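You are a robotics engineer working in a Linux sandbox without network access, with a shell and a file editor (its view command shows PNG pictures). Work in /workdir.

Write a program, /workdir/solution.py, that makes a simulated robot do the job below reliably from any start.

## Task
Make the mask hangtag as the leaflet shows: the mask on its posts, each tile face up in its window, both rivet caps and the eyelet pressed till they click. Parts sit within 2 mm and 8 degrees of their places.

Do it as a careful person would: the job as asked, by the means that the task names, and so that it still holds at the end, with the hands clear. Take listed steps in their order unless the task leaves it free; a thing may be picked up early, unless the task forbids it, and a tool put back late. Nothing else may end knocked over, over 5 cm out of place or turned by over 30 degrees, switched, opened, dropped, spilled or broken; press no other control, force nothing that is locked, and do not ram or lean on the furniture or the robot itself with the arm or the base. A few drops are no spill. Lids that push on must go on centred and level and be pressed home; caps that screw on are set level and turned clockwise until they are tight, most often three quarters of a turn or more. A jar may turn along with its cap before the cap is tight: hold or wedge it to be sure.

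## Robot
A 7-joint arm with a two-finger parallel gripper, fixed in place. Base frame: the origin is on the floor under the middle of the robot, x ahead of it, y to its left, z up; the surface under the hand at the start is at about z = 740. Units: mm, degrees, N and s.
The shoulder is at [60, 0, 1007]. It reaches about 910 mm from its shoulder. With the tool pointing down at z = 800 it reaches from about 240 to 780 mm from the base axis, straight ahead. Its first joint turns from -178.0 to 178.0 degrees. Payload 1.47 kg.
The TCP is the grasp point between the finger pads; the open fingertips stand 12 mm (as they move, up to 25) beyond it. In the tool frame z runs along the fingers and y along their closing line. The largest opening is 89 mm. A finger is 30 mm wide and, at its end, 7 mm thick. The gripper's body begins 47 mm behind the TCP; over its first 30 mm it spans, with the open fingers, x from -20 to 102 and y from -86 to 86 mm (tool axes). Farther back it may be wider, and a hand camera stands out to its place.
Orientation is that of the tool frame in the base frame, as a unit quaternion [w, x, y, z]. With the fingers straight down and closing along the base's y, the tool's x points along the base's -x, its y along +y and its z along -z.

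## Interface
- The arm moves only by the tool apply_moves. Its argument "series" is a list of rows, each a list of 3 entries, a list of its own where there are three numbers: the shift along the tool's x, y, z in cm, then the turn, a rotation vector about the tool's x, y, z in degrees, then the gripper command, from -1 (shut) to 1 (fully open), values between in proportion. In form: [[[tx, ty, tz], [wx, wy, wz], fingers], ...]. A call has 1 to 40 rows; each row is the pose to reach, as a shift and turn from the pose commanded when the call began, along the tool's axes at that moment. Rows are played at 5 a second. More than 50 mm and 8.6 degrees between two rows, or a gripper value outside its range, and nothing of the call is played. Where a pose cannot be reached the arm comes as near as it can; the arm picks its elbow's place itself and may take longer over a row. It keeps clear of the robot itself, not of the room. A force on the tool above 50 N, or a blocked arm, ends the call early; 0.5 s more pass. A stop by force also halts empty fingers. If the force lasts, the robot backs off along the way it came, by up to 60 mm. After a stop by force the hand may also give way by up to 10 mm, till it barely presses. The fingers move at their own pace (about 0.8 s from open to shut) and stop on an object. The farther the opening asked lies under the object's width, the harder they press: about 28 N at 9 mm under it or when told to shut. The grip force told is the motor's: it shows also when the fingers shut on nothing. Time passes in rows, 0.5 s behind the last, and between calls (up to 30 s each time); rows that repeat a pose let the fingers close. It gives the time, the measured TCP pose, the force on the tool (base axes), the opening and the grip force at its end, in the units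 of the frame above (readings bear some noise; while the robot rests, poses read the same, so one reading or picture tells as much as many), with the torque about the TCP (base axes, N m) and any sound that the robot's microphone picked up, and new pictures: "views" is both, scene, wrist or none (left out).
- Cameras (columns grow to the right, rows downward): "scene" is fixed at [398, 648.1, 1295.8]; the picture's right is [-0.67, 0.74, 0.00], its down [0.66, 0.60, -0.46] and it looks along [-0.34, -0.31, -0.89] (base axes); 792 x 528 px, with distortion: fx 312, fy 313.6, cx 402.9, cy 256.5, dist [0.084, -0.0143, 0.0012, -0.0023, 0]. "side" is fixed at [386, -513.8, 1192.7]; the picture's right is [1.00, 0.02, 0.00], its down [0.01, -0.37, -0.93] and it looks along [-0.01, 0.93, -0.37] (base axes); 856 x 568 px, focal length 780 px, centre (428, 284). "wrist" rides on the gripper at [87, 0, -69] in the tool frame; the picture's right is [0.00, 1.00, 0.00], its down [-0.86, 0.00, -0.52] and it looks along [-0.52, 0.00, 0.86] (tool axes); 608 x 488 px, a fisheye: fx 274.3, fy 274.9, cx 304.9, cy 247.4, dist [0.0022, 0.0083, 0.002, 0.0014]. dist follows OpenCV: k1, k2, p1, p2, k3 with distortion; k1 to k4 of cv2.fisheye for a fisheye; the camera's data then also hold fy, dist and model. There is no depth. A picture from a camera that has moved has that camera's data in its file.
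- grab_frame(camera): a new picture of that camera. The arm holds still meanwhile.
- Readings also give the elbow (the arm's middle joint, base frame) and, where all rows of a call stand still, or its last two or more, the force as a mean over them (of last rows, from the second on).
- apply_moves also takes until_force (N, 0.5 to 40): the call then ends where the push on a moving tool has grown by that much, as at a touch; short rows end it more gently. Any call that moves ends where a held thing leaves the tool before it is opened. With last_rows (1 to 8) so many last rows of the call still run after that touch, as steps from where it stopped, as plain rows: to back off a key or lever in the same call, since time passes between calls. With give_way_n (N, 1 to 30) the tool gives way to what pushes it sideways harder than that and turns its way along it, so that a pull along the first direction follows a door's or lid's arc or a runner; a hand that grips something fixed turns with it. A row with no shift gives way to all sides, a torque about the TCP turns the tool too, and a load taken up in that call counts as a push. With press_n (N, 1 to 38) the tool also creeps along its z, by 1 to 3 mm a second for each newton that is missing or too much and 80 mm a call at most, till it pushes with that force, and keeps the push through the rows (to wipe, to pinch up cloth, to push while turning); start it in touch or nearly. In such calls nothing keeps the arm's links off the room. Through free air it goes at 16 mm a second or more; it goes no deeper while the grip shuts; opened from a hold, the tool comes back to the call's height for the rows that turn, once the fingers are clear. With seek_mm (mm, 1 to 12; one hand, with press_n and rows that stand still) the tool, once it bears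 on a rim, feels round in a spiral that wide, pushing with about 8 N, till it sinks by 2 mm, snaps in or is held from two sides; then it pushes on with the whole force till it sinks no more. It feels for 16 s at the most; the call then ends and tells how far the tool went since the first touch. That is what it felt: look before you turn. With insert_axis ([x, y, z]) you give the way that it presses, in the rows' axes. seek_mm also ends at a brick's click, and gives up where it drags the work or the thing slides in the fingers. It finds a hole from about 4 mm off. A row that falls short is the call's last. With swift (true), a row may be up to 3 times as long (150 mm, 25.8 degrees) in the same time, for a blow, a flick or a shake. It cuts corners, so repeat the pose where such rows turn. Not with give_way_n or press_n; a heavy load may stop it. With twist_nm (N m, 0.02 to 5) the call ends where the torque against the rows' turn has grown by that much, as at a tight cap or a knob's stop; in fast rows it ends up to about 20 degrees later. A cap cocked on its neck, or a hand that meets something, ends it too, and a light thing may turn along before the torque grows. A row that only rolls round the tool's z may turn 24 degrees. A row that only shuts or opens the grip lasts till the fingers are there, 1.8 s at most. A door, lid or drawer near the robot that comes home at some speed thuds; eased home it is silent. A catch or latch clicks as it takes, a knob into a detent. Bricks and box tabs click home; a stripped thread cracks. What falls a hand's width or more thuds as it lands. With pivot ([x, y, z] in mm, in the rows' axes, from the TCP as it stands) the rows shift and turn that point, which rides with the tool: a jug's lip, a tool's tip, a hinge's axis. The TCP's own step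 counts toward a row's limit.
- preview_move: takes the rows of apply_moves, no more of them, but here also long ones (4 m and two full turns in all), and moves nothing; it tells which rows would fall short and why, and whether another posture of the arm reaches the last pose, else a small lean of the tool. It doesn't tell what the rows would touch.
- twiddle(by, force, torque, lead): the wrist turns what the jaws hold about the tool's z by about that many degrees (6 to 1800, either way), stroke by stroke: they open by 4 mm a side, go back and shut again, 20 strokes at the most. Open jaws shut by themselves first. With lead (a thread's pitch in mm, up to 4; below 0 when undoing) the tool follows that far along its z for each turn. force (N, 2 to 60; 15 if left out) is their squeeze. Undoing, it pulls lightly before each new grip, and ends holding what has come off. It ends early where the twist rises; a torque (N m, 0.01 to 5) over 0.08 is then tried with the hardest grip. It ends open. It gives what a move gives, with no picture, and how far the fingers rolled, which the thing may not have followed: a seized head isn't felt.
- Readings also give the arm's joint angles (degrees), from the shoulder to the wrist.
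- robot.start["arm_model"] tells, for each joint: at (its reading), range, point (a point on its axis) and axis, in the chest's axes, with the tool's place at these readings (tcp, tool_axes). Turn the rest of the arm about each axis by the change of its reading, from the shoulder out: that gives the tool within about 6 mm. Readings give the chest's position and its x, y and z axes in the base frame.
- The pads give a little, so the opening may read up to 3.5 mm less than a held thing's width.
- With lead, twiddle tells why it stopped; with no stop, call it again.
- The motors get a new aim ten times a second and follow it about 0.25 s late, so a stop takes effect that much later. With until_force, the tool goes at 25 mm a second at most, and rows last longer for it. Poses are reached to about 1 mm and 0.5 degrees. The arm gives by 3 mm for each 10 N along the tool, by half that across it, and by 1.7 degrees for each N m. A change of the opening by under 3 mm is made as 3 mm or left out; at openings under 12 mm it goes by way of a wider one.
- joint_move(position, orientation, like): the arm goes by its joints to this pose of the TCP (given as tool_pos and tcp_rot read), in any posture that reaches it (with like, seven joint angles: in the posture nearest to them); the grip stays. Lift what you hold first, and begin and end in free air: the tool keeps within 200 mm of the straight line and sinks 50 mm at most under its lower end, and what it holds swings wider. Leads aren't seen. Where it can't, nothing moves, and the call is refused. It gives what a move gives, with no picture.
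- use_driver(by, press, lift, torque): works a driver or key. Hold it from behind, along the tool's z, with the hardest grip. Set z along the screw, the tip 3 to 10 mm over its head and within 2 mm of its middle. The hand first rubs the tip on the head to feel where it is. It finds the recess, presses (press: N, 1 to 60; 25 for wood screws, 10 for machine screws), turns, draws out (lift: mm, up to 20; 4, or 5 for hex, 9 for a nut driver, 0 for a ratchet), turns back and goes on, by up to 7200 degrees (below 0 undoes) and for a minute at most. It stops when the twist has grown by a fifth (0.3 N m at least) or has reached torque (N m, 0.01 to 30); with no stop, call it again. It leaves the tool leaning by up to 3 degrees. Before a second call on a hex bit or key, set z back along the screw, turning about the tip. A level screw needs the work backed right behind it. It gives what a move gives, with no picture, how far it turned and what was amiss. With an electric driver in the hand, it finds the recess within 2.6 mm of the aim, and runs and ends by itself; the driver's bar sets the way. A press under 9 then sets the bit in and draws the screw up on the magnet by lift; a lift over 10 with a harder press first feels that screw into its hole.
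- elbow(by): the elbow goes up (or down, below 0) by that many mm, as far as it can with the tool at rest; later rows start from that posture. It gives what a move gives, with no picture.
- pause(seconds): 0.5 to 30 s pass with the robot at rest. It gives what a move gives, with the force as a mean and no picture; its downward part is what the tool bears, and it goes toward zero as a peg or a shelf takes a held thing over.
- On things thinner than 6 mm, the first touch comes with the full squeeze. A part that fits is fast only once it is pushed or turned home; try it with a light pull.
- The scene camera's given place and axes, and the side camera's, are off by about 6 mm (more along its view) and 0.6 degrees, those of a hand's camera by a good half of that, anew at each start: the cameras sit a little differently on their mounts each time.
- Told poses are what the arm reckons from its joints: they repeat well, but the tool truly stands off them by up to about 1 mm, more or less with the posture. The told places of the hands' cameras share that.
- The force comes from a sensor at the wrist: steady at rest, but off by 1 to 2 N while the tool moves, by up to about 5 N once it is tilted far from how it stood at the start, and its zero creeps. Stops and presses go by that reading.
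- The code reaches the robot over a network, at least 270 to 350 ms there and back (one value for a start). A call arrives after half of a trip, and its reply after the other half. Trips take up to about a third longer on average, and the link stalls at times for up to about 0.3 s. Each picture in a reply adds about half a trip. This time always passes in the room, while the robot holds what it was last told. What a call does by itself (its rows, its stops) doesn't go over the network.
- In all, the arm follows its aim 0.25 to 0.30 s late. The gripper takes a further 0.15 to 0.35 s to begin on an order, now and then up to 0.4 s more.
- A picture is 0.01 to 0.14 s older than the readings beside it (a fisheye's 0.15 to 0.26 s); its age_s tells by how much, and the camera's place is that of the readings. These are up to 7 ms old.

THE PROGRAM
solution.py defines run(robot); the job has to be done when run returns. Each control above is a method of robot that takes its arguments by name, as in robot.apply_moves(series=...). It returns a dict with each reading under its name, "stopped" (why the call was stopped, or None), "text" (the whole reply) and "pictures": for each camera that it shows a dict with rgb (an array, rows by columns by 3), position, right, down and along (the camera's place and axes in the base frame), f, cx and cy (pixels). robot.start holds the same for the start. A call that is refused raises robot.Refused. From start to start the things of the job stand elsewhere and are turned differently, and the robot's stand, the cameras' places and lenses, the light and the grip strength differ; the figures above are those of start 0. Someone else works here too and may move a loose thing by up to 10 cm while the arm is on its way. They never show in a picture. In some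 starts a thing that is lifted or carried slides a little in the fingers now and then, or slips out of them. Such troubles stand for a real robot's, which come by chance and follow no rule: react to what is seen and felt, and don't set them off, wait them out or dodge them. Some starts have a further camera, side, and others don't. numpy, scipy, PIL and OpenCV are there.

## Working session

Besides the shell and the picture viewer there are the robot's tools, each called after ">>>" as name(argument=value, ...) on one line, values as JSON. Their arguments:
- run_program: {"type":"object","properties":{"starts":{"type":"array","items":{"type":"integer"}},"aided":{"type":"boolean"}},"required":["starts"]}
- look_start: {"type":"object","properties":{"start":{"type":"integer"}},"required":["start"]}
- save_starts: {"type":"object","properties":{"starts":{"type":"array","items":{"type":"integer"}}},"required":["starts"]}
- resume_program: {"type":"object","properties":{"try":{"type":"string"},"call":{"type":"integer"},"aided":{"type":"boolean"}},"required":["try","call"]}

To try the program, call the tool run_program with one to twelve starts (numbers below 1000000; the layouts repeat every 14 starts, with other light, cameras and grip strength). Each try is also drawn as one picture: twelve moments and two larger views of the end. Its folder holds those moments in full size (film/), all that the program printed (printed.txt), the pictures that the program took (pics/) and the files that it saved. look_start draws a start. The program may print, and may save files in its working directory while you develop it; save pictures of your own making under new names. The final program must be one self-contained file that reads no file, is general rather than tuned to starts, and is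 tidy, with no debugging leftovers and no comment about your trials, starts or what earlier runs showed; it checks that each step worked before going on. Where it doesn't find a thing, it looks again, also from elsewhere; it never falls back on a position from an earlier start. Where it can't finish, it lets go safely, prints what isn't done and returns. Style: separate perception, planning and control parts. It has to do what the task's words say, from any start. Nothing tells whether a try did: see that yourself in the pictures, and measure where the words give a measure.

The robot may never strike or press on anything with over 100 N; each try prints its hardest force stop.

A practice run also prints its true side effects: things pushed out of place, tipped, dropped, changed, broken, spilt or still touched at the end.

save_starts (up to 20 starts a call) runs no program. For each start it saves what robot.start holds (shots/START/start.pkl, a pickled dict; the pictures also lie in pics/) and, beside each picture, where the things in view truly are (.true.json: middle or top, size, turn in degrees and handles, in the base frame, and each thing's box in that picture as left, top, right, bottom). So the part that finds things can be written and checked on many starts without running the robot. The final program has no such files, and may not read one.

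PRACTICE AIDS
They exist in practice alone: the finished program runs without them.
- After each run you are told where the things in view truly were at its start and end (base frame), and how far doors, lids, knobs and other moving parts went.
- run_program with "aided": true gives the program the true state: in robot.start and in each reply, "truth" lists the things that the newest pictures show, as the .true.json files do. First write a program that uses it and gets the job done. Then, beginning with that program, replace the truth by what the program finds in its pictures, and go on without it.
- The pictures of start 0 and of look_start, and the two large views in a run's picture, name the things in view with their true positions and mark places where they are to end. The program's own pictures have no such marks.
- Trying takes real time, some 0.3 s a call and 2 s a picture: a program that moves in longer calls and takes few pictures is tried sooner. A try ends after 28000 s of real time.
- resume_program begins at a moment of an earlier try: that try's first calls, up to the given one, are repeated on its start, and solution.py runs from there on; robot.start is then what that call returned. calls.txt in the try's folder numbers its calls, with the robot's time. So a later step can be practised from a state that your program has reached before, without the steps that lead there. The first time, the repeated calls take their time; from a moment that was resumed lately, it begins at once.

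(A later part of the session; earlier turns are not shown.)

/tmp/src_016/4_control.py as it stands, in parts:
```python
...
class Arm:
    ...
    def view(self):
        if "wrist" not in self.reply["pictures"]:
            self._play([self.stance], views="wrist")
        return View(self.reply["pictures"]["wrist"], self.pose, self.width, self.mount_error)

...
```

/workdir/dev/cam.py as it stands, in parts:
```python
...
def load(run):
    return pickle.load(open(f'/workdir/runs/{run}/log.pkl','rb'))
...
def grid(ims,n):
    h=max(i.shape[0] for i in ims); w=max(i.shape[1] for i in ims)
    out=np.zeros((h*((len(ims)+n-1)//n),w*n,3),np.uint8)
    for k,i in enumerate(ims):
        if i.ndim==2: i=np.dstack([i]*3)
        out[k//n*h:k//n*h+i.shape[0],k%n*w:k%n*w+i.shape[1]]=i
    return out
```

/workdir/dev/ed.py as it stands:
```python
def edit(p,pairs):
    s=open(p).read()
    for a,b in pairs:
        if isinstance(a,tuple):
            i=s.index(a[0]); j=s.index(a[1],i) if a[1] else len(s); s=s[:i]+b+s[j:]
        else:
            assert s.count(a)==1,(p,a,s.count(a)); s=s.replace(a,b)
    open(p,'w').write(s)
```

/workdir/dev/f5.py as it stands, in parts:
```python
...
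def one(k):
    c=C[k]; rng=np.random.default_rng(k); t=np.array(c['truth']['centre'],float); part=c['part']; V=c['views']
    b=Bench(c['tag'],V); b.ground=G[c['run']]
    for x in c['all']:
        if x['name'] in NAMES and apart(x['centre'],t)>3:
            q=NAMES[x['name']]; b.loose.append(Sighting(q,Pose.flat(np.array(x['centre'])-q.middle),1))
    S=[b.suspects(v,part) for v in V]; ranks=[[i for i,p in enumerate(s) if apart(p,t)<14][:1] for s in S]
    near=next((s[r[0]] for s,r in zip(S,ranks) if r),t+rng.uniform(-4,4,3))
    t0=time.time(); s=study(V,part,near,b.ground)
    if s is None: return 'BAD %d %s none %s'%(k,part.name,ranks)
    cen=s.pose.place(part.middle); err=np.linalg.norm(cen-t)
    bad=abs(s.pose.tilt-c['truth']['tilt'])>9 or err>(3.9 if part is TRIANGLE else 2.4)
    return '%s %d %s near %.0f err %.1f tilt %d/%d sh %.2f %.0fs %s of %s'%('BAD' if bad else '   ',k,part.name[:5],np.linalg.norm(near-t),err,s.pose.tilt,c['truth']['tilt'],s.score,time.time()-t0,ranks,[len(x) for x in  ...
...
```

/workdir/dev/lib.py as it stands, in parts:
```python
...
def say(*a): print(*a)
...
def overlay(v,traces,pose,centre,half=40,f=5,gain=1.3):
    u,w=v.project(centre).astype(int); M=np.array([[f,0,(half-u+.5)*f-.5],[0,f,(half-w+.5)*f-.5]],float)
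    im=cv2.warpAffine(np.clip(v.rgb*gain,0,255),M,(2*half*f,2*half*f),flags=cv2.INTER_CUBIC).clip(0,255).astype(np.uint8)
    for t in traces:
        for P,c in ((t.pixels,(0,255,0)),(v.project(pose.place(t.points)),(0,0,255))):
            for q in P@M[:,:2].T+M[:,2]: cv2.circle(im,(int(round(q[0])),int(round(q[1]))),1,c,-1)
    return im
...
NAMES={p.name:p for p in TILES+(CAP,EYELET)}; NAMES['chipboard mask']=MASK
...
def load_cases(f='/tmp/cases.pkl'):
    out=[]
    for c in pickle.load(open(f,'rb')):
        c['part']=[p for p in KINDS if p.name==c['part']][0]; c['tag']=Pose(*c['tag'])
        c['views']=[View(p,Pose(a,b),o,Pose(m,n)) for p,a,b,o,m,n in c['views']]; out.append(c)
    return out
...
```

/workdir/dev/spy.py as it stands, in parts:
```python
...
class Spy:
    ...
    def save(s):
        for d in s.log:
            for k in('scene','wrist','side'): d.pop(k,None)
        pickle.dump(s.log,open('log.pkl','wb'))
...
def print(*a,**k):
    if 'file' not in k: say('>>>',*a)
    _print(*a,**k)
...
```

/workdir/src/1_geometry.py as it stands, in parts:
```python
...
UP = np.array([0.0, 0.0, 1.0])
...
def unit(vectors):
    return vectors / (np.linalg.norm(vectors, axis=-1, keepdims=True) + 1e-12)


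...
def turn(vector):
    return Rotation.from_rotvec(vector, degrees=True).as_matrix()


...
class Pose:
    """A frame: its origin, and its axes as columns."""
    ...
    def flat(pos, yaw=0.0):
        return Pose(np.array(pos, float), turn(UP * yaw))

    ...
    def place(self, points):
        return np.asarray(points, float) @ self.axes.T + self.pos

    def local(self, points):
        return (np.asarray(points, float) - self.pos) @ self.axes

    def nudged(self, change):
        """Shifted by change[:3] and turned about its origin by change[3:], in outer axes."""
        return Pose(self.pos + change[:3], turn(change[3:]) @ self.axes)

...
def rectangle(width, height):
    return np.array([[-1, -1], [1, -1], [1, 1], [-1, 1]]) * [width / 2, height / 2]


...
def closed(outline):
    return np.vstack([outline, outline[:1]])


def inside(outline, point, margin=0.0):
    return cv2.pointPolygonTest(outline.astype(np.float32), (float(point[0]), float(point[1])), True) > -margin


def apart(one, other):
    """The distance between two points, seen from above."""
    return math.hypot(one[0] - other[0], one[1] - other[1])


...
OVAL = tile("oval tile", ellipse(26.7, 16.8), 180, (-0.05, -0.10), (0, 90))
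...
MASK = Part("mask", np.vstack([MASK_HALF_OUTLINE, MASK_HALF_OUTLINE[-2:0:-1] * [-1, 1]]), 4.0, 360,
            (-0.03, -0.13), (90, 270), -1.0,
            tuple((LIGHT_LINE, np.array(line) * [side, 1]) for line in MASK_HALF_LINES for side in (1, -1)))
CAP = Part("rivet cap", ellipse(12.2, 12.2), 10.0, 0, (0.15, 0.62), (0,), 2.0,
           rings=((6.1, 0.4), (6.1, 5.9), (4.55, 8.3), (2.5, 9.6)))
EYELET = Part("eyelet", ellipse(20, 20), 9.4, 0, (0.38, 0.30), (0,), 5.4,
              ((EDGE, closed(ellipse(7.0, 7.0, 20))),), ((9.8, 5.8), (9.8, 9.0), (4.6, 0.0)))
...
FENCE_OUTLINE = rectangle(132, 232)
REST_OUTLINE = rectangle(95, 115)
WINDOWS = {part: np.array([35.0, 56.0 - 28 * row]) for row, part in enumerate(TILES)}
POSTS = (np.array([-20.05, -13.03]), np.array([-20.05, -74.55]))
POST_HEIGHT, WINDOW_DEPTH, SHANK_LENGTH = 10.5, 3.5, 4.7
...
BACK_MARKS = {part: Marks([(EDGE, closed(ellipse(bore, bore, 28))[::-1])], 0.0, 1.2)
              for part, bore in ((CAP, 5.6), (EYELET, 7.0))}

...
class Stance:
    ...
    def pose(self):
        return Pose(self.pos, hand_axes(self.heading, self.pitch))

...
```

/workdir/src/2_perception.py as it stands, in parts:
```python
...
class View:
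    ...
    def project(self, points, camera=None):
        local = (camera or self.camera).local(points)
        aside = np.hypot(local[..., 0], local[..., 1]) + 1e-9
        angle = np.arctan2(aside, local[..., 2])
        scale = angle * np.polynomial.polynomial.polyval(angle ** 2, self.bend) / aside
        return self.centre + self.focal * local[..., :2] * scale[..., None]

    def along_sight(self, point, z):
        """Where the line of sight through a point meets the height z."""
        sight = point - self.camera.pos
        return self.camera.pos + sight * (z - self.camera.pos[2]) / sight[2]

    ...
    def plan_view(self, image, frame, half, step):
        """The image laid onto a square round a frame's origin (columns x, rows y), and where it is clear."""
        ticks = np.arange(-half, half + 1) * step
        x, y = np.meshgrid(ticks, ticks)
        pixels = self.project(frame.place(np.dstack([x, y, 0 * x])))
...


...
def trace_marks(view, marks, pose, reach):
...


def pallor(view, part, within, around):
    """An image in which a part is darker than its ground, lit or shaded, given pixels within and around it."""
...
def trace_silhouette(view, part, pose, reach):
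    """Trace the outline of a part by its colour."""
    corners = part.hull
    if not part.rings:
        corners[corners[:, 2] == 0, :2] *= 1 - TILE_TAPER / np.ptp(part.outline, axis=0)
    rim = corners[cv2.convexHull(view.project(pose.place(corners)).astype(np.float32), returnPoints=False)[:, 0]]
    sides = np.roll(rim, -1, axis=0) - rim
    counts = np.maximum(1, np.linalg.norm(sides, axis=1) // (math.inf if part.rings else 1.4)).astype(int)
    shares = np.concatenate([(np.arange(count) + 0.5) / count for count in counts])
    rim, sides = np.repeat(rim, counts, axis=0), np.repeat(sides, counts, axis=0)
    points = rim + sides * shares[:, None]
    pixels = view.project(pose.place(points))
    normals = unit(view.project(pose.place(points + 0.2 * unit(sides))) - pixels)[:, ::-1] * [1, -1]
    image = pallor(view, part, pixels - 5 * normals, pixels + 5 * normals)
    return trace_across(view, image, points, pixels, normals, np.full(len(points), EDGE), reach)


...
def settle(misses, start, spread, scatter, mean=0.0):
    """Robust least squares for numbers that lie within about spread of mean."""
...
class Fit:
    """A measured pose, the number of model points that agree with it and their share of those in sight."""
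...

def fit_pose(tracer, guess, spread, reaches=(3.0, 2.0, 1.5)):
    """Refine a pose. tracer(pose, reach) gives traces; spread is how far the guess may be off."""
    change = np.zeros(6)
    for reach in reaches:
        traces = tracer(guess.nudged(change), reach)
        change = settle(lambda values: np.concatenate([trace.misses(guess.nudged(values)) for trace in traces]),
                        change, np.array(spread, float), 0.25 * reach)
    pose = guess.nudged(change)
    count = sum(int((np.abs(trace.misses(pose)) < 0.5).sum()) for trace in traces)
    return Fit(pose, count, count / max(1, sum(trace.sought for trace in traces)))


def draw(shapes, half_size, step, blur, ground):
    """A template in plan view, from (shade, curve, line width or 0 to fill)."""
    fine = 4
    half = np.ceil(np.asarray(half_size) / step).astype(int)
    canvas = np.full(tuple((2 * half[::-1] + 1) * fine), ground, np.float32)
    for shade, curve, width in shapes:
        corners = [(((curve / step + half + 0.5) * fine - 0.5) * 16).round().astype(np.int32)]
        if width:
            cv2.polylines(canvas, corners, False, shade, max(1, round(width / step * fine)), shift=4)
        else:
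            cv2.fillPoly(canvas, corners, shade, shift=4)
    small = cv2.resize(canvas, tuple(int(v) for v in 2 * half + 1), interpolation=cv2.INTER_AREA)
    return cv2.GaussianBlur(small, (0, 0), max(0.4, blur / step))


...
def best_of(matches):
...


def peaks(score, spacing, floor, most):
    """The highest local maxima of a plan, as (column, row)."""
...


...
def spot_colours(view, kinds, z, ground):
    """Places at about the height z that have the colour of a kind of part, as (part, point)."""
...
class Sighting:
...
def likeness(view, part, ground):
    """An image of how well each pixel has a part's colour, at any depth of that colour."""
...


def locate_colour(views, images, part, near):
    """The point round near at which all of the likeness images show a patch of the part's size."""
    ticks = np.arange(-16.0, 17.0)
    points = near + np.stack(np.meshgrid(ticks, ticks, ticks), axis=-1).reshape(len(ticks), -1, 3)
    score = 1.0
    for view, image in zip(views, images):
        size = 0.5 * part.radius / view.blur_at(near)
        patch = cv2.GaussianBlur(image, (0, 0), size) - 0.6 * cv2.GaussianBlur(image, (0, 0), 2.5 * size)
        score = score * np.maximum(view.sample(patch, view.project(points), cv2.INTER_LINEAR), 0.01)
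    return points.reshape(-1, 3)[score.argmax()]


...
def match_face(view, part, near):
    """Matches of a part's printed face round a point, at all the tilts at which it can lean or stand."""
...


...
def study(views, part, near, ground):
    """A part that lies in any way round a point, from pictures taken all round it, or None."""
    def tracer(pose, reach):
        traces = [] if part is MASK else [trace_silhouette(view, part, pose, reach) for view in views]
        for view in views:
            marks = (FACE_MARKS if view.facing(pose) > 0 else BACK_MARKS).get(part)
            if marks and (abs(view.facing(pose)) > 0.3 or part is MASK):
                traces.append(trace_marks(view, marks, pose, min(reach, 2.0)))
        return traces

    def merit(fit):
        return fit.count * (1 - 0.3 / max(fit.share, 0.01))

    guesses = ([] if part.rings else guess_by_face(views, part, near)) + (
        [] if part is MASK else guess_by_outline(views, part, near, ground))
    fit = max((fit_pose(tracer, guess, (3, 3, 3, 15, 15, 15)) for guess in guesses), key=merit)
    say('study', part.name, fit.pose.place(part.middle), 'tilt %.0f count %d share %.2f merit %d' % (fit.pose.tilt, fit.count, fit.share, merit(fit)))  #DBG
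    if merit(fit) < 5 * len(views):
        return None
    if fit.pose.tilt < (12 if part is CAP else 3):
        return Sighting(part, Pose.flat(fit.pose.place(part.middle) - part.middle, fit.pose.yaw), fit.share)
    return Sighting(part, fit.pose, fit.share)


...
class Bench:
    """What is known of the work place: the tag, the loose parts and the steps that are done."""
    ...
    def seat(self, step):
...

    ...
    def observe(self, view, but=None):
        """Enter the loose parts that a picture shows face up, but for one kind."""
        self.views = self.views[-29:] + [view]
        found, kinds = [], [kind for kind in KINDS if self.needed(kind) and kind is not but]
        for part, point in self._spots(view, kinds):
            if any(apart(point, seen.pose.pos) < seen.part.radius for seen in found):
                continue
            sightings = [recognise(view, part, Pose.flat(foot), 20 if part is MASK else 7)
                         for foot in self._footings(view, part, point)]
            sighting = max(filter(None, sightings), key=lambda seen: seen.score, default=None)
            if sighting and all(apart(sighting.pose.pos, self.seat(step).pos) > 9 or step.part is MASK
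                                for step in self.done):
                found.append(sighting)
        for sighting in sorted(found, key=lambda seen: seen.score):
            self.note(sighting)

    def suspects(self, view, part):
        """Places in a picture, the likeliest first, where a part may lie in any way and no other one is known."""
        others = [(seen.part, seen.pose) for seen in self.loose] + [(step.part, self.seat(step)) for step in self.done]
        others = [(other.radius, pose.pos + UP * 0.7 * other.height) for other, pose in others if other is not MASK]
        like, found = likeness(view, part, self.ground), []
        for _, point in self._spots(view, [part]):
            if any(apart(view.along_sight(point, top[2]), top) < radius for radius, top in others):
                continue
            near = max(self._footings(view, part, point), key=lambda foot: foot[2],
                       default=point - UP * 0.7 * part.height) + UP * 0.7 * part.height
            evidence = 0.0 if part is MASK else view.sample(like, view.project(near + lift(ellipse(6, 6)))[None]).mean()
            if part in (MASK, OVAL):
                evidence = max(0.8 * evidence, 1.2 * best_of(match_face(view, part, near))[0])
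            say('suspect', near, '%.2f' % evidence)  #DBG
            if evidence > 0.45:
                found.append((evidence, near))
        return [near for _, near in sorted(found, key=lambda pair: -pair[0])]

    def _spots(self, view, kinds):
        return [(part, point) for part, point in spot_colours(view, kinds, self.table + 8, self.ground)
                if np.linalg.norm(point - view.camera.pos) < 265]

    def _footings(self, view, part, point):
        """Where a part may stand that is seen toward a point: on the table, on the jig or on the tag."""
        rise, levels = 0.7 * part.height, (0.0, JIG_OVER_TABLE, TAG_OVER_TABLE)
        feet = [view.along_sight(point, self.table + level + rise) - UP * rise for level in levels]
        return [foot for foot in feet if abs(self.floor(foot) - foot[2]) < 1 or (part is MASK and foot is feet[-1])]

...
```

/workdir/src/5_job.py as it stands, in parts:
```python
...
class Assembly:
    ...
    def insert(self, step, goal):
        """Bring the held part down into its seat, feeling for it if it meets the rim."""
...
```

View /workdir/v/a1.png

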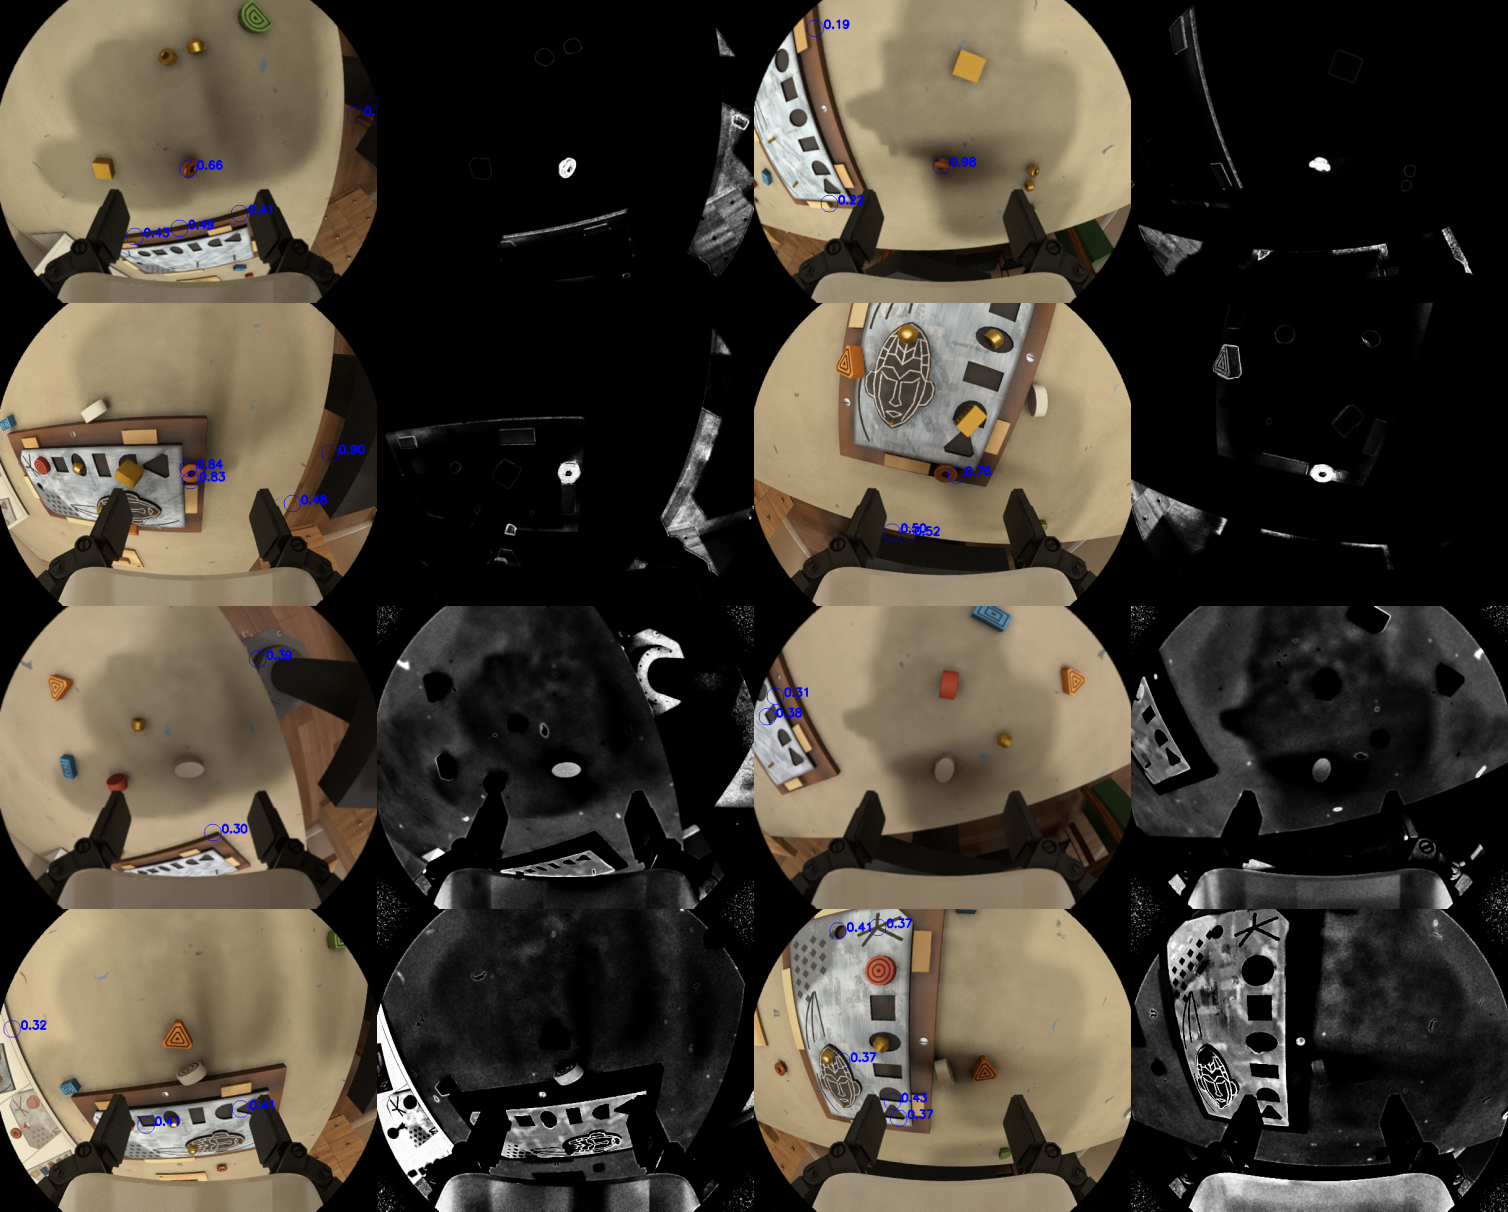

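```bash
cd /workdir && python3 - <<'E'
import sys; sys.path.insert(0,'dev')
from ed import edit
edit('src/2_perception.py',[
('''def locate_colour(''','''def spot_patches(view, part, z, ground):
    """Places at about the height z with a patch of a part's colour and size, as (clearness, point)."""
    step, half = 2.0, 120
    below = np.r_[view.camera.pos[:2], z]
    plan, clear = view.plan_view(likeness(view, part, ground), Pose.flat(below), half, step)
    ring = cv2.circle(np.zeros((41, 41), np.float32), (20, 20), round((1.3 * part.radius + 6) / step), 1.0, 2)
    score = cv2.GaussianBlur(plan * clear, (0, 0), 3 / step) - 1.5 * cv2.filter2D(plan, -1, ring / ring.sum())
    return [(score[spot[1], spot[0]], below + np.r_[(spot - half) * step, 0]) for spot in peaks(score, 13, 0.2, 8)]


def locate_colour('''),
(('    def suspects(','    def _footings('),'''    def suspects(self, view, part):
        """Places in a picture where a part may lie in any way and no other one is known, as (evidence, point)."""
        others = [(seen.part, seen.pose) for seen in self.loose] + [(step.part, self.seat(step)) for step in self.done]
        others = [(other.radius, pose.pos + UP * 0.7 * other.height) for other, pose in others if other is not MASK]
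        spots = [] if part is MASK else spot_patches(view, part, self.table + 8, self.ground)
        if part in (MASK, OVAL):
            spots += [(None, point) for _, point in spot_colours(view, [part], self.table + 8, self.ground)]
        for evidence, point in spots:
            if self._is_at_hand(view, point) and all(apart(view.along_sight(point, top[2]), top) > radius
                                                     for radius, top in others):
                foot = max(self._footings(view, part, point), key=lambda foot: foot[2], default=point - part.middle)
                evidence = evidence or 2 * best_of(match_face(view, part, foot + part.middle))[0] - 0.6
                say('suspect', foot + part.middle, '%.2f' % evidence)  #DBG
                yield evidence, foot + part.middle

    def _is_at_hand(self, view, point):
        """Whether a point lies in the work place, and near enough to the camera to be judged."""
        return np.linalg.norm(point - view.camera.pos) < 265 and inside(WORK_PLACE, self.tag.local(point))

'''),
('''        for part, point in self._spots(view, kinds):
            if any(apart(point, seen.pose.pos) < seen.part.radius for seen in found):
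''','''        for part, point in spot_colours(view, kinds, self.table + 8, self.ground):
            if not self._is_at_hand(view, point) or any(apart(point, seen.pose.pos) < seen.part.radius
                                                        for seen in found):
'''),
])
edit('src/1_geometry.py',[("REST_OUTLINE = rectangle(95, 115)\n","REST_OUTLINE = rectangle(95, 115)\nWORK_PLACE = rectangle(1000, 500)\n")])
E
cd dev && cat > f7.py <<'E'
from lib import *
import lib
lib.say=lambda *a:None
C=load_cases(); G=pickle.load(open('/tmp/grounds.pkl','rb'))
for k,c in enumerate(C):
    t=np.array(c['truth']['centre'],float); part=c['part']; V=c['views']
    if not(c['truth']['tilt']>3 or part.rings or k>50): continue
    b=Bench(c['tag'],V); b.ground=G[c['run']]
    for x in c['all']:
        if x['name'] in NAMES and apart(x['centre'],t)>3:
            q=NAMES[x['name']]; b.loose.append(Sighting(q,Pose.flat(np.array(x['centre'])-q.middle),1))
    S=[list(b.suspects(v,part)) for v in V]
    print(k,part.name[:5],c['truth']['tilt'],'true',' '.join('%.2f'%max([e for e,p in s if apart(p,t)<14],default=0) for s in S),'false',[('%.2f'%e,tuple(b.tag.local(p)[:2].astype(int).tolist())) for s in S for e,p in s if apart(p,t)>=14 and e>.2])
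c=C[27]; t=np.array(c['truth']['centre'],float); V=c['views']
s=study(V,CAP,t,G[c['run']]); g=Pose(t+UP*5,turn([180,0,0]))
tr=lambda pose,reach:[trace_silhouette(v,CAP,pose,reach) for v in V]
g=fit_pose(tr,g,(3,3,3,1,1,1),(5,3,2)).pose
save('a1.png',grid([overlay(v,[trace_silhouette(v,CAP,p,2)]+([trace_marks(v,BACK_MARKS[CAP],p,2)] if p is g else []),p,t,half=22,f=8,gain=1.8) for p in (s.pose,g) for v in V],3))
E
python3 f7.py
```

```text
0 rivet 90 true 0.82 0.76 0.79 false [('0.72', (-289, 39))]
1 rivet 180 true 0.73 0.61 0.71 false []
3 round 180 true 0.99 0.79 0.99 false []
9 arche 180 true 0.99 0.95 0.99 false []
10 oblon 90 true 0.97 0.91 0.97 false []
12 eyele 46 true 0.87 0.77 0.87 false [('0.48', (-112, -241)), ('0.28', (-76, -70)), ('0.35', (-76, -66)), ('0.30', (-76, -34)), ('0.23', (-188, 8))]
13 eyele 47 true 0.87 0.89 0.86 false [('0.39', (-106, -248)), ('0.32', (-140, -242)), ('0.33', (-76, -75)), ('0.37', (-77, -76)), ('0.28', (-77, -41))]
14 rivet 180 true 0.69 0.65 0.64 false [('0.76', (-141, -176))]
15 rivet 90 true 0.81 0.76 0.76 false [('0.77', (-140, -173)), ('0.77', (-142, -176))]
23 oblon 180 true 0.97 0.96 0.99 false []
24 oblon 180 true 0.97 0.97 0.98 false []
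25 rivet 90 true 0.78 0.77 0.83 false []
26 rivet 151 true 0.80 0.64 0.77 false []
27 rivet 180 true 0.72 0.65 0.69 false []
28 rivet 90 true 0.75 0.72 0.79 false []
31 oval  90 true 0.74 0.98 0.61 false [('0.40', (-195, 41)), ('0.36', (-183, 16)), ('0.21', (-332, -236))]
32 oval  90 true 0.70 0.62 0.59 false [('0.31', (-105, -215)), ('0.31', (-195, 17)), ('0.47', (-195, 37)), ('0.33', (-268, -30))]
34 squar 180 true 0.97 0.97 0.96 false [('0.51', (252, -101))]
37 arche 180 true 0.99 0.88 0.99 false [('0.48', (390, -246))]
40 eyele 0 true 0.77 0.85 0.80 false [('0.30', (76, 34)), ('0.29', (77, -21)), ('0.27', (77, -84)), ('0.36', (247, -242)), ('0.22', (71, 76)), ('0.20', (70, 37))]
41 eyele 46 true 0.81 0.90 0.85 false [('0.29', (79, -98)), ('0.28', (77, -23)), ('0.28', (77, 14)), ('0.26', (74, 48)), ('0.33', (233, -248)), ('0.21', (69, 35)), ('0.21', (71, 77))]
42 rivet 90 true 0.75 0.82 0.80 false []
43 rivet 90 true 0.76 0.78 0.80 false []
45 round 90 true 0.86 0.63 0.81 false []
46 oval  180 true 0.57 0.38 0.84 false [('0.25', (96, -164)), ('0.47', (188, -207)), ('0.42', (41, -94)), ('0.26', (42, -36)), ('0.25', (43, -67)), ('0.23', (33, -93)), ('0.26', (54, -69))]
50 trian 90 true 0.94 0.83 0.89 false [('0.49', (96, -242))]
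51 arche 0 true 0.98 0.95 0.96 false []
52 oval  87 true 0.38 0.00 0.52 false [('0.53', (55, -92)), ('0.35', (54, 45)), ('0.33', (-32, -27)), ('0.58', (42, -36)), ('0.51', (47, -63)), ('0.43', (45, 42)), ('0.39', (41, 69)), ('0.37', (-37, 69)), ('0.32', (20, -86)), ('0.32', (50, -86)), ('0.30', (145, -151)), ('0.41', (45, -93)), ('0.39', (-52, 122)), ('0.37', (16, -94)), ('0.37', (40, 35)), ('0.34', (-40, -129))]
53 squar 0 true 0.87 0.90 0.86 false []
54 trian 0 true 0.90 0.91 0.91 false [('0.42', (-184, 21)), ('0.41', (-184, 49))]
55 arche 0 true 0.91 0.60 0.00 false []
56 eyele 145 true 0.75 0.63 0.81 false [('0.47', (-26, -249)), ('0.36', (-187, 19)), ('0.21', (-26, -112)), ('0.21', (-79, -239)), ('0.37', (-70, -11)), ('0.37', (22, 47)), ('0.31', (0, -241)), ('0.22', (-70, -5)), ('0.21', (-185, 7)), ('0.21', (-27, -113))]
57 rivet 0 true 0.87 0.83 0.87 false [('0.28', (-18, -73)), ('0.28', (-18, -73))]
58 oval  15 true 1.12 0.00 0.95 false [('0.51', (24, -96)), ('0.46', (52, -96)), ('0.37', (-29, -91)), ('0.36', (53, 8)), ('0.36', (51, 44)), ('0.34', (47, -44)), ('0.79', (19, -88)), ('0.60', (-33, -79)), ('0.54', (46, -88)), ('0.51', (43, -65)), ('0.40', (16, 25)), ('0.34', (43, 38)), ('0.32', (-45, 20)), ('0.31', (47, 14)), ('0.60', (-48, -96)), ('0.51', (12, -95)), ('0.38', (40, -71)), ('0.37', (40, -96)), ('0.36', (13, 37)), ('0.31', (38, -44)), ('0.30', (-50, 14))]
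59 squar 0 true 0.89 0.89 0.91 false []
60 trian 0 true 0.96 0.87 0.93 false [('0.42', (-183, 13)), ('0.25', (-183, 6))]
61 arche 0 true 0.97 0.63 0.90 false []
62 oblon 0 true 0.96 0.71 0.93 false []
63 eyele 0 true 0.78 0.82 0.79 false [('0.28', (76, -75)), ('0.27', (76, -112)), ('0.23', (75, -1)), ('0.23', (25, -107)), ('0.21', (71, -26))]
64 rivet 90 true 0.86 0.86 0.80 false []
65 oval  90 true 0.64 0.00 0.77 false [('0.44', (56, -74)), ('0.41', (57, -41)), ('0.41', (44, 19)), ('0.36', (44, 97)), ('0.36', (74, 147)), ('0.53', (48, -36)), ('0.45', (50, -84)), ('0.42', (38, -91)), ('0.41', (-39, 75)), ('0.40', (47, 43)), ('0.38', (45, 69)), ('0.33', (52, 18)), ('0.32', (50, -62)), ('0.48', (-39, 83)), ('0.48', (42, 37)), ('0.47', (47, -93)), ('0.42', (45, -70)), ('0.40', (18, -93)), ('0.39', (175, -208)), ('0.36', (42, -42))]
66 squar 91 true 0.98 0.97 0.98 false [('0.83', (-18, -14)), ('0.21', (-20, -74))]
67 trian 25 true 0.95 0.94 0.00 false [('0.71', (-53, -238)), ('0.55', (-185, 18)), ('0.31', (-182, 53)), ('0.29', (-182, 12)), ('0.92', (-50, -30)), ('0.33', (-186, 7)), ('0.22', (22, -7))]
68 eyele 5 true 0.77 0.79 0.76 false [('0.24', (11, -248)), ('0.22', (69, 48)), ('0.20', (71, 74)), ('0.44', (3, -238)), ('0.43', (-16, -238))]
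```

View /workdir/v/a1.png

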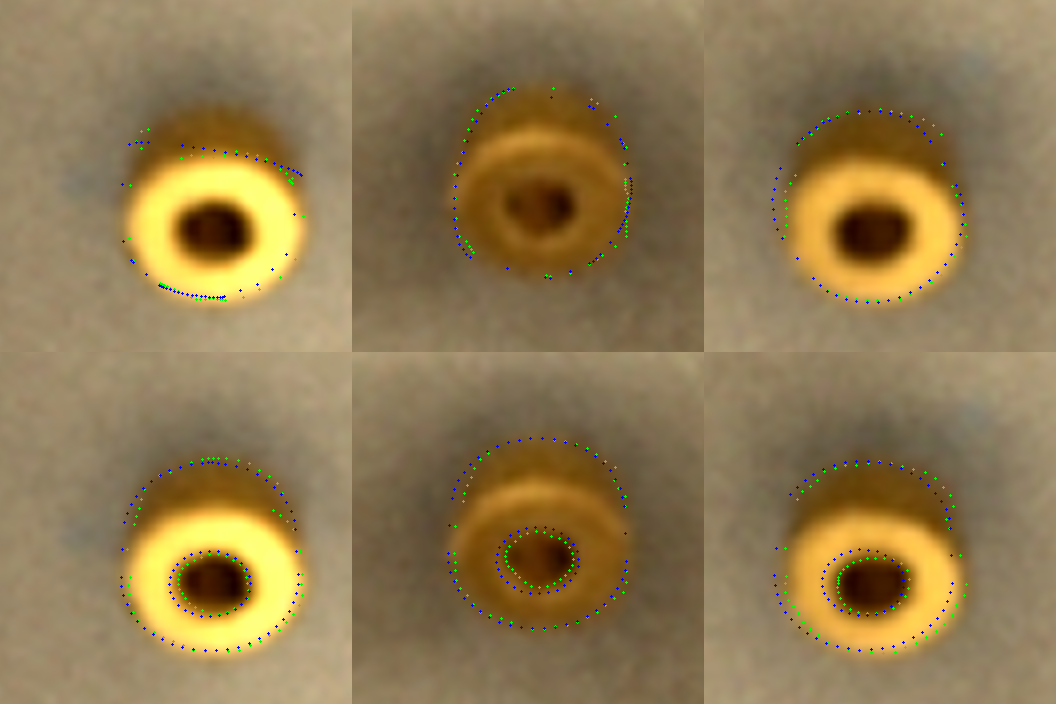

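```bash
cd /workdir && python3 - <<'E'
import sys; sys.path.insert(0,'dev')
from ed import edit
edit('src/2_perception.py',[
(('''    rim = corners[cv2.convexHull(''','''    image = pallor('''),'''    pixels = view.project(pose.place(corners))
    rim = closed(cv2.convexHull(pixels.astype(np.float32), returnPoints=False))[:, 0]
    run = np.r_[0, np.cumsum(np.linalg.norm(np.diff(pixels[rim], axis=0), axis=1))]
    stops = np.linspace(0.3, run[-1] - 0.3, 48 if part.rings else 64, endpoint=False)
    behind, points, ahead = (np.array([np.interp(stops + shift, run, axis) for axis in corners[rim].T]).T
                             for shift in (-0.3, 0.0, 0.3))
    pixels = view.project(pose.place(points))
    normals = unit(view.project(pose.place(ahead)) - view.project(pose.place(behind)))[:, ::-1] * [1, -1]
'''),
(('def fit_pose(','def draw('),'''def fit_pose(tracer, guess, spread, reaches=(3.0, 2.0, 1.5), views=()):
    """Refine a pose. tracer(pose, reach) gives traces; spread is how far the guess may be off.

    Where the traces come from several views, each of these may be off by a part of a pixel as a whole.
    """
    def misses(values):
        pose, slips = guess.nudged(values[:6]), dict(zip(views, values[6:].reshape(-1, 2)))
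        return np.concatenate([trace.misses(pose) + trace.normals @ slips.get(trace.view, (0, 0)) for trace in traces])

    spread = np.r_[spread, [0.2] * (2 * len(views))]
    values = np.zeros(len(spread))
    for reach in reaches:
        traces = tracer(guess.nudged(values[:6]), reach)
        values = settle(misses, values, spread, 0.25 * reach)
    count = int((np.abs(misses(values)) < 0.5).sum())
    return Fit(guess.nudged(values[:6]), count, count / max(1, sum(trace.sought for trace in traces)))


'''),
("(3, 3, 3, 15, 15, 15)) for guess","(3, 3, 3, 15, 15, 15), views=views) for guess"),
("    score = cv2.GaussianBlur(plan * clear, (0, 0), 3 / step) - 1.5 * cv2.filter2D(plan, -1, ring / ring.sum())\n    return [(score[spot[1], spot[0]], below + np.r_[(spot - half) * step, 0]) for spot in peaks(score, 13, 0.2, 8)]","    score = cv2.GaussianBlur(plan * clear, (0, 0), 3 / step) - 1.5 * cv2.filter2D(plan, -1, ring / ring.sum())\n    return [(score[spot[1], spot[0]], below + np.r_[(spot - half) * step, 0]) for spot in peaks(score, 13, 0.3, 8)]"),
])
edit('src/1_geometry.py',[("((CAP, 5.6), (EYELET, 7.0))","((CAP, 5.2), (EYELET, 6.8))")])
s=open('dev/f5.py').read().replace("S=[b.suspects(v,part) for v in V]","S=[[p for e,p in sorted(b.suspects(v,part),key=lambda x:-x[0]) if e>.5] for v in V]").replace("Pool(4)","Pool(2)")
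open('dev/f5.py','w').write(s)
E
cd dev; time OMP_NUM_THREADS=1 OPENBLAS_NUM_THREADS=1 python3 f5.py 2>&1 | cut -c1-90
```

```text
    0 rivet near 2 err 0.8 tilt 90/90 sh 0.90 4s [[0], [0], [0]] of [2, 1, 1]
    1 rivet near 3 err 0.2 tilt 178/180 sh 0.83 4s [[0], [0], [0]] of [1, 1, 1]
    3 round near 1 err 1.4 tilt 176/180 sh 0.85 5s [[0], [0], [0]] of [1, 1, 1]
    4 oval  near 2 err 0.9 tilt 0/0 sh 0.76 5s [[0], [0], [0]] of [1, 1, 2]
    8 arche near 5 err 1.1 tilt 0/0 sh 0.97 6s [[0], [0], [0]] of [1, 1, 1]
    9 arche near 2 err 1.4 tilt 175/180 sh 0.80 6s [[0], [0], [0]] of [1, 1, 1]
    10 oblon near 5 err 0.9 tilt 89/90 sh 0.55 5s [[0], [0], [0]] of [1, 1, 1]
    12 eyele near 2 err 0.6 tilt 44/46 sh 0.78 3s [[0], [0], [0]] of [1, 1, 1]
    13 eyele near 3 err 0.3 tilt 46/47 sh 0.82 3s [[0], [0], [0]] of [1, 1, 1]
    14 rivet near 3 err 1.0 tilt 178/180 sh 0.85 3s [[0], [0], [1]] of [1, 1, 2]
    15 rivet near 2 err 0.7 tilt 87/90 sh 0.83 3s [[0], [1], [1]] of [1, 2, 2]
    16 round near 0 err 0.5 tilt 0/0 sh 0.97 4s [[0], [0], [0]] of [1, 1, 1]
    20 squar near 7 err 0.8 tilt 0/0 sh 0.91 4s [[0], [0], [0]] of [1, 1, 1]
BAD 23 oblon near 1 err 1.0 tilt 166/180 sh 0.61 5s [[0], [0], [0]] of [1, 1, 1]
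BAD 24 oblon near 2 err 0.6 tilt 170/180 sh 0.61 5s [[0], [0], [0]] of [1, 1, 1]
    25 rivet near 2 err 1.4 tilt 88/90 sh 0.80 3s [[0], [0], [0]] of [1, 1, 1]
    26 rivet near 1 err 2.2 tilt 150/151 sh 0.75 3s [[0], [0], [0]] of [1, 1, 1]
    27 rivet near 4 err 1.7 tilt 178/180 sh 0.79 3s [[0], [0], [0]] of [1, 1, 1]
    28 rivet near 3 err 1.2 tilt 87/90 sh 0.78 3s [[0], [0], [0]] of [1, 1, 1]
BAD 31 oval  near 8 err 2.6 tilt 88/90 sh 0.52 6s [[0], [0], [0]] of [1, 2, 1]
    32 oval  near 3 err 0.9 tilt 90/90 sh 0.59 4s [[0], [0], [0]] of [1, 1, 1]
    34 squar near 2 err 1.4 tilt 175/180 sh 0.74 4s [[0], [0], [0]] of [1, 2, 1]
    36 trian near 2 err 1.4 tilt 0/0 sh 0.89 6s [[0], [0], [0]] of [1, 1, 1]
    37 arche near 2 err 1.7 tilt 178/180 sh 0.65 6s [[0], [0], [0]] of [1, 1, 1]
    40 eyele near 5 err 1.7 tilt 0/0 sh 0.87 3s [[0], [0], [0]] of [1, 1, 1]
    41 eyele near 2 err 1.6 tilt 45/46 sh 0.72 3s [[0], [0], [0]] of [1, 1, 1]
    42 rivet near 1 err 1.1 tilt 87/90 sh 0.84 3s [[0], [0], [0]] of [1, 1, 1]
    43 rivet near 1 err 1.0 tilt 88/90 sh 0.83 3s [[0], [0], [0]] of [1, 1, 1]
    44 round near 3 err 1.2 tilt 0/0 sh 0.97 4s [[0], [], [0]] of [1, 0, 1]
    45 round near 8 err 0.8 tilt 88/90 sh 0.77 4s [[0], [0], [0]] of [1, 1, 1]
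BAD 46 oval tile none [[0], [], [0]]
    48 squar near 8 err 2.1 tilt 0/0 sh 0.94 4s [[0], [0], [0]] of [1, 1, 1]
    50 trian near 6 err 2.3 tilt 89/90 sh 0.71 4s [[0], [0], [0]] of [1, 1, 1]
BAD 52 oval  near 6 err 4.0 tilt 89/87 sh 0.39 5s [[], [], [0]] of [1, 2, 1]
    56 eyele near 5 err 1.0 tilt 145/145 sh 0.68 3s [[0], [0], [0]] of [1, 1, 1]
    57 rivet near 2 err 0.4 tilt 0/0 sh 0.85 3s [[0], [0], [0]] of [1, 1, 1]
    58 oval  near 6 err 0.7 tilt 15/15 sh 0.74 5s [[0], [], [0]] of [2, 4, 3]
    60 trian near 2 err 2.4 tilt 0/0 sh 0.84 5s [[0], [0], [0]] of [1, 1, 1]
    63 eyele near 5 err 0.7 tilt 0/0 sh 0.81 3s [[0], [0], [0]] of [1, 1, 1]
    64 rivet near 3 err 0.2 tilt 87/90 sh 0.77 3s [[0], [0], [0]] of [1, 1, 1]
BAD 65 oval  near 9 err 5.5 tilt 92/90 sh 0.38 4s [[0], [], [0]] of [1, 1, 1]
    66 squar near 4 err 0.4 tilt 91/91 sh 0.65 5s [[0], [0], [0]] of [2, 1, 1]
    67 trian near 4 err 3.7 tilt 25/25 sh 0.80 5s [[0], [0], []] of [3, 1, 1]
    68 eyele near 5 err 1.2 tilt 6/5 sh 0.65 3s [[0], [0], [0]] of [1, 1, 1]
real	1m46.782s
user	3m26.417s
sys	0m2.933s
```

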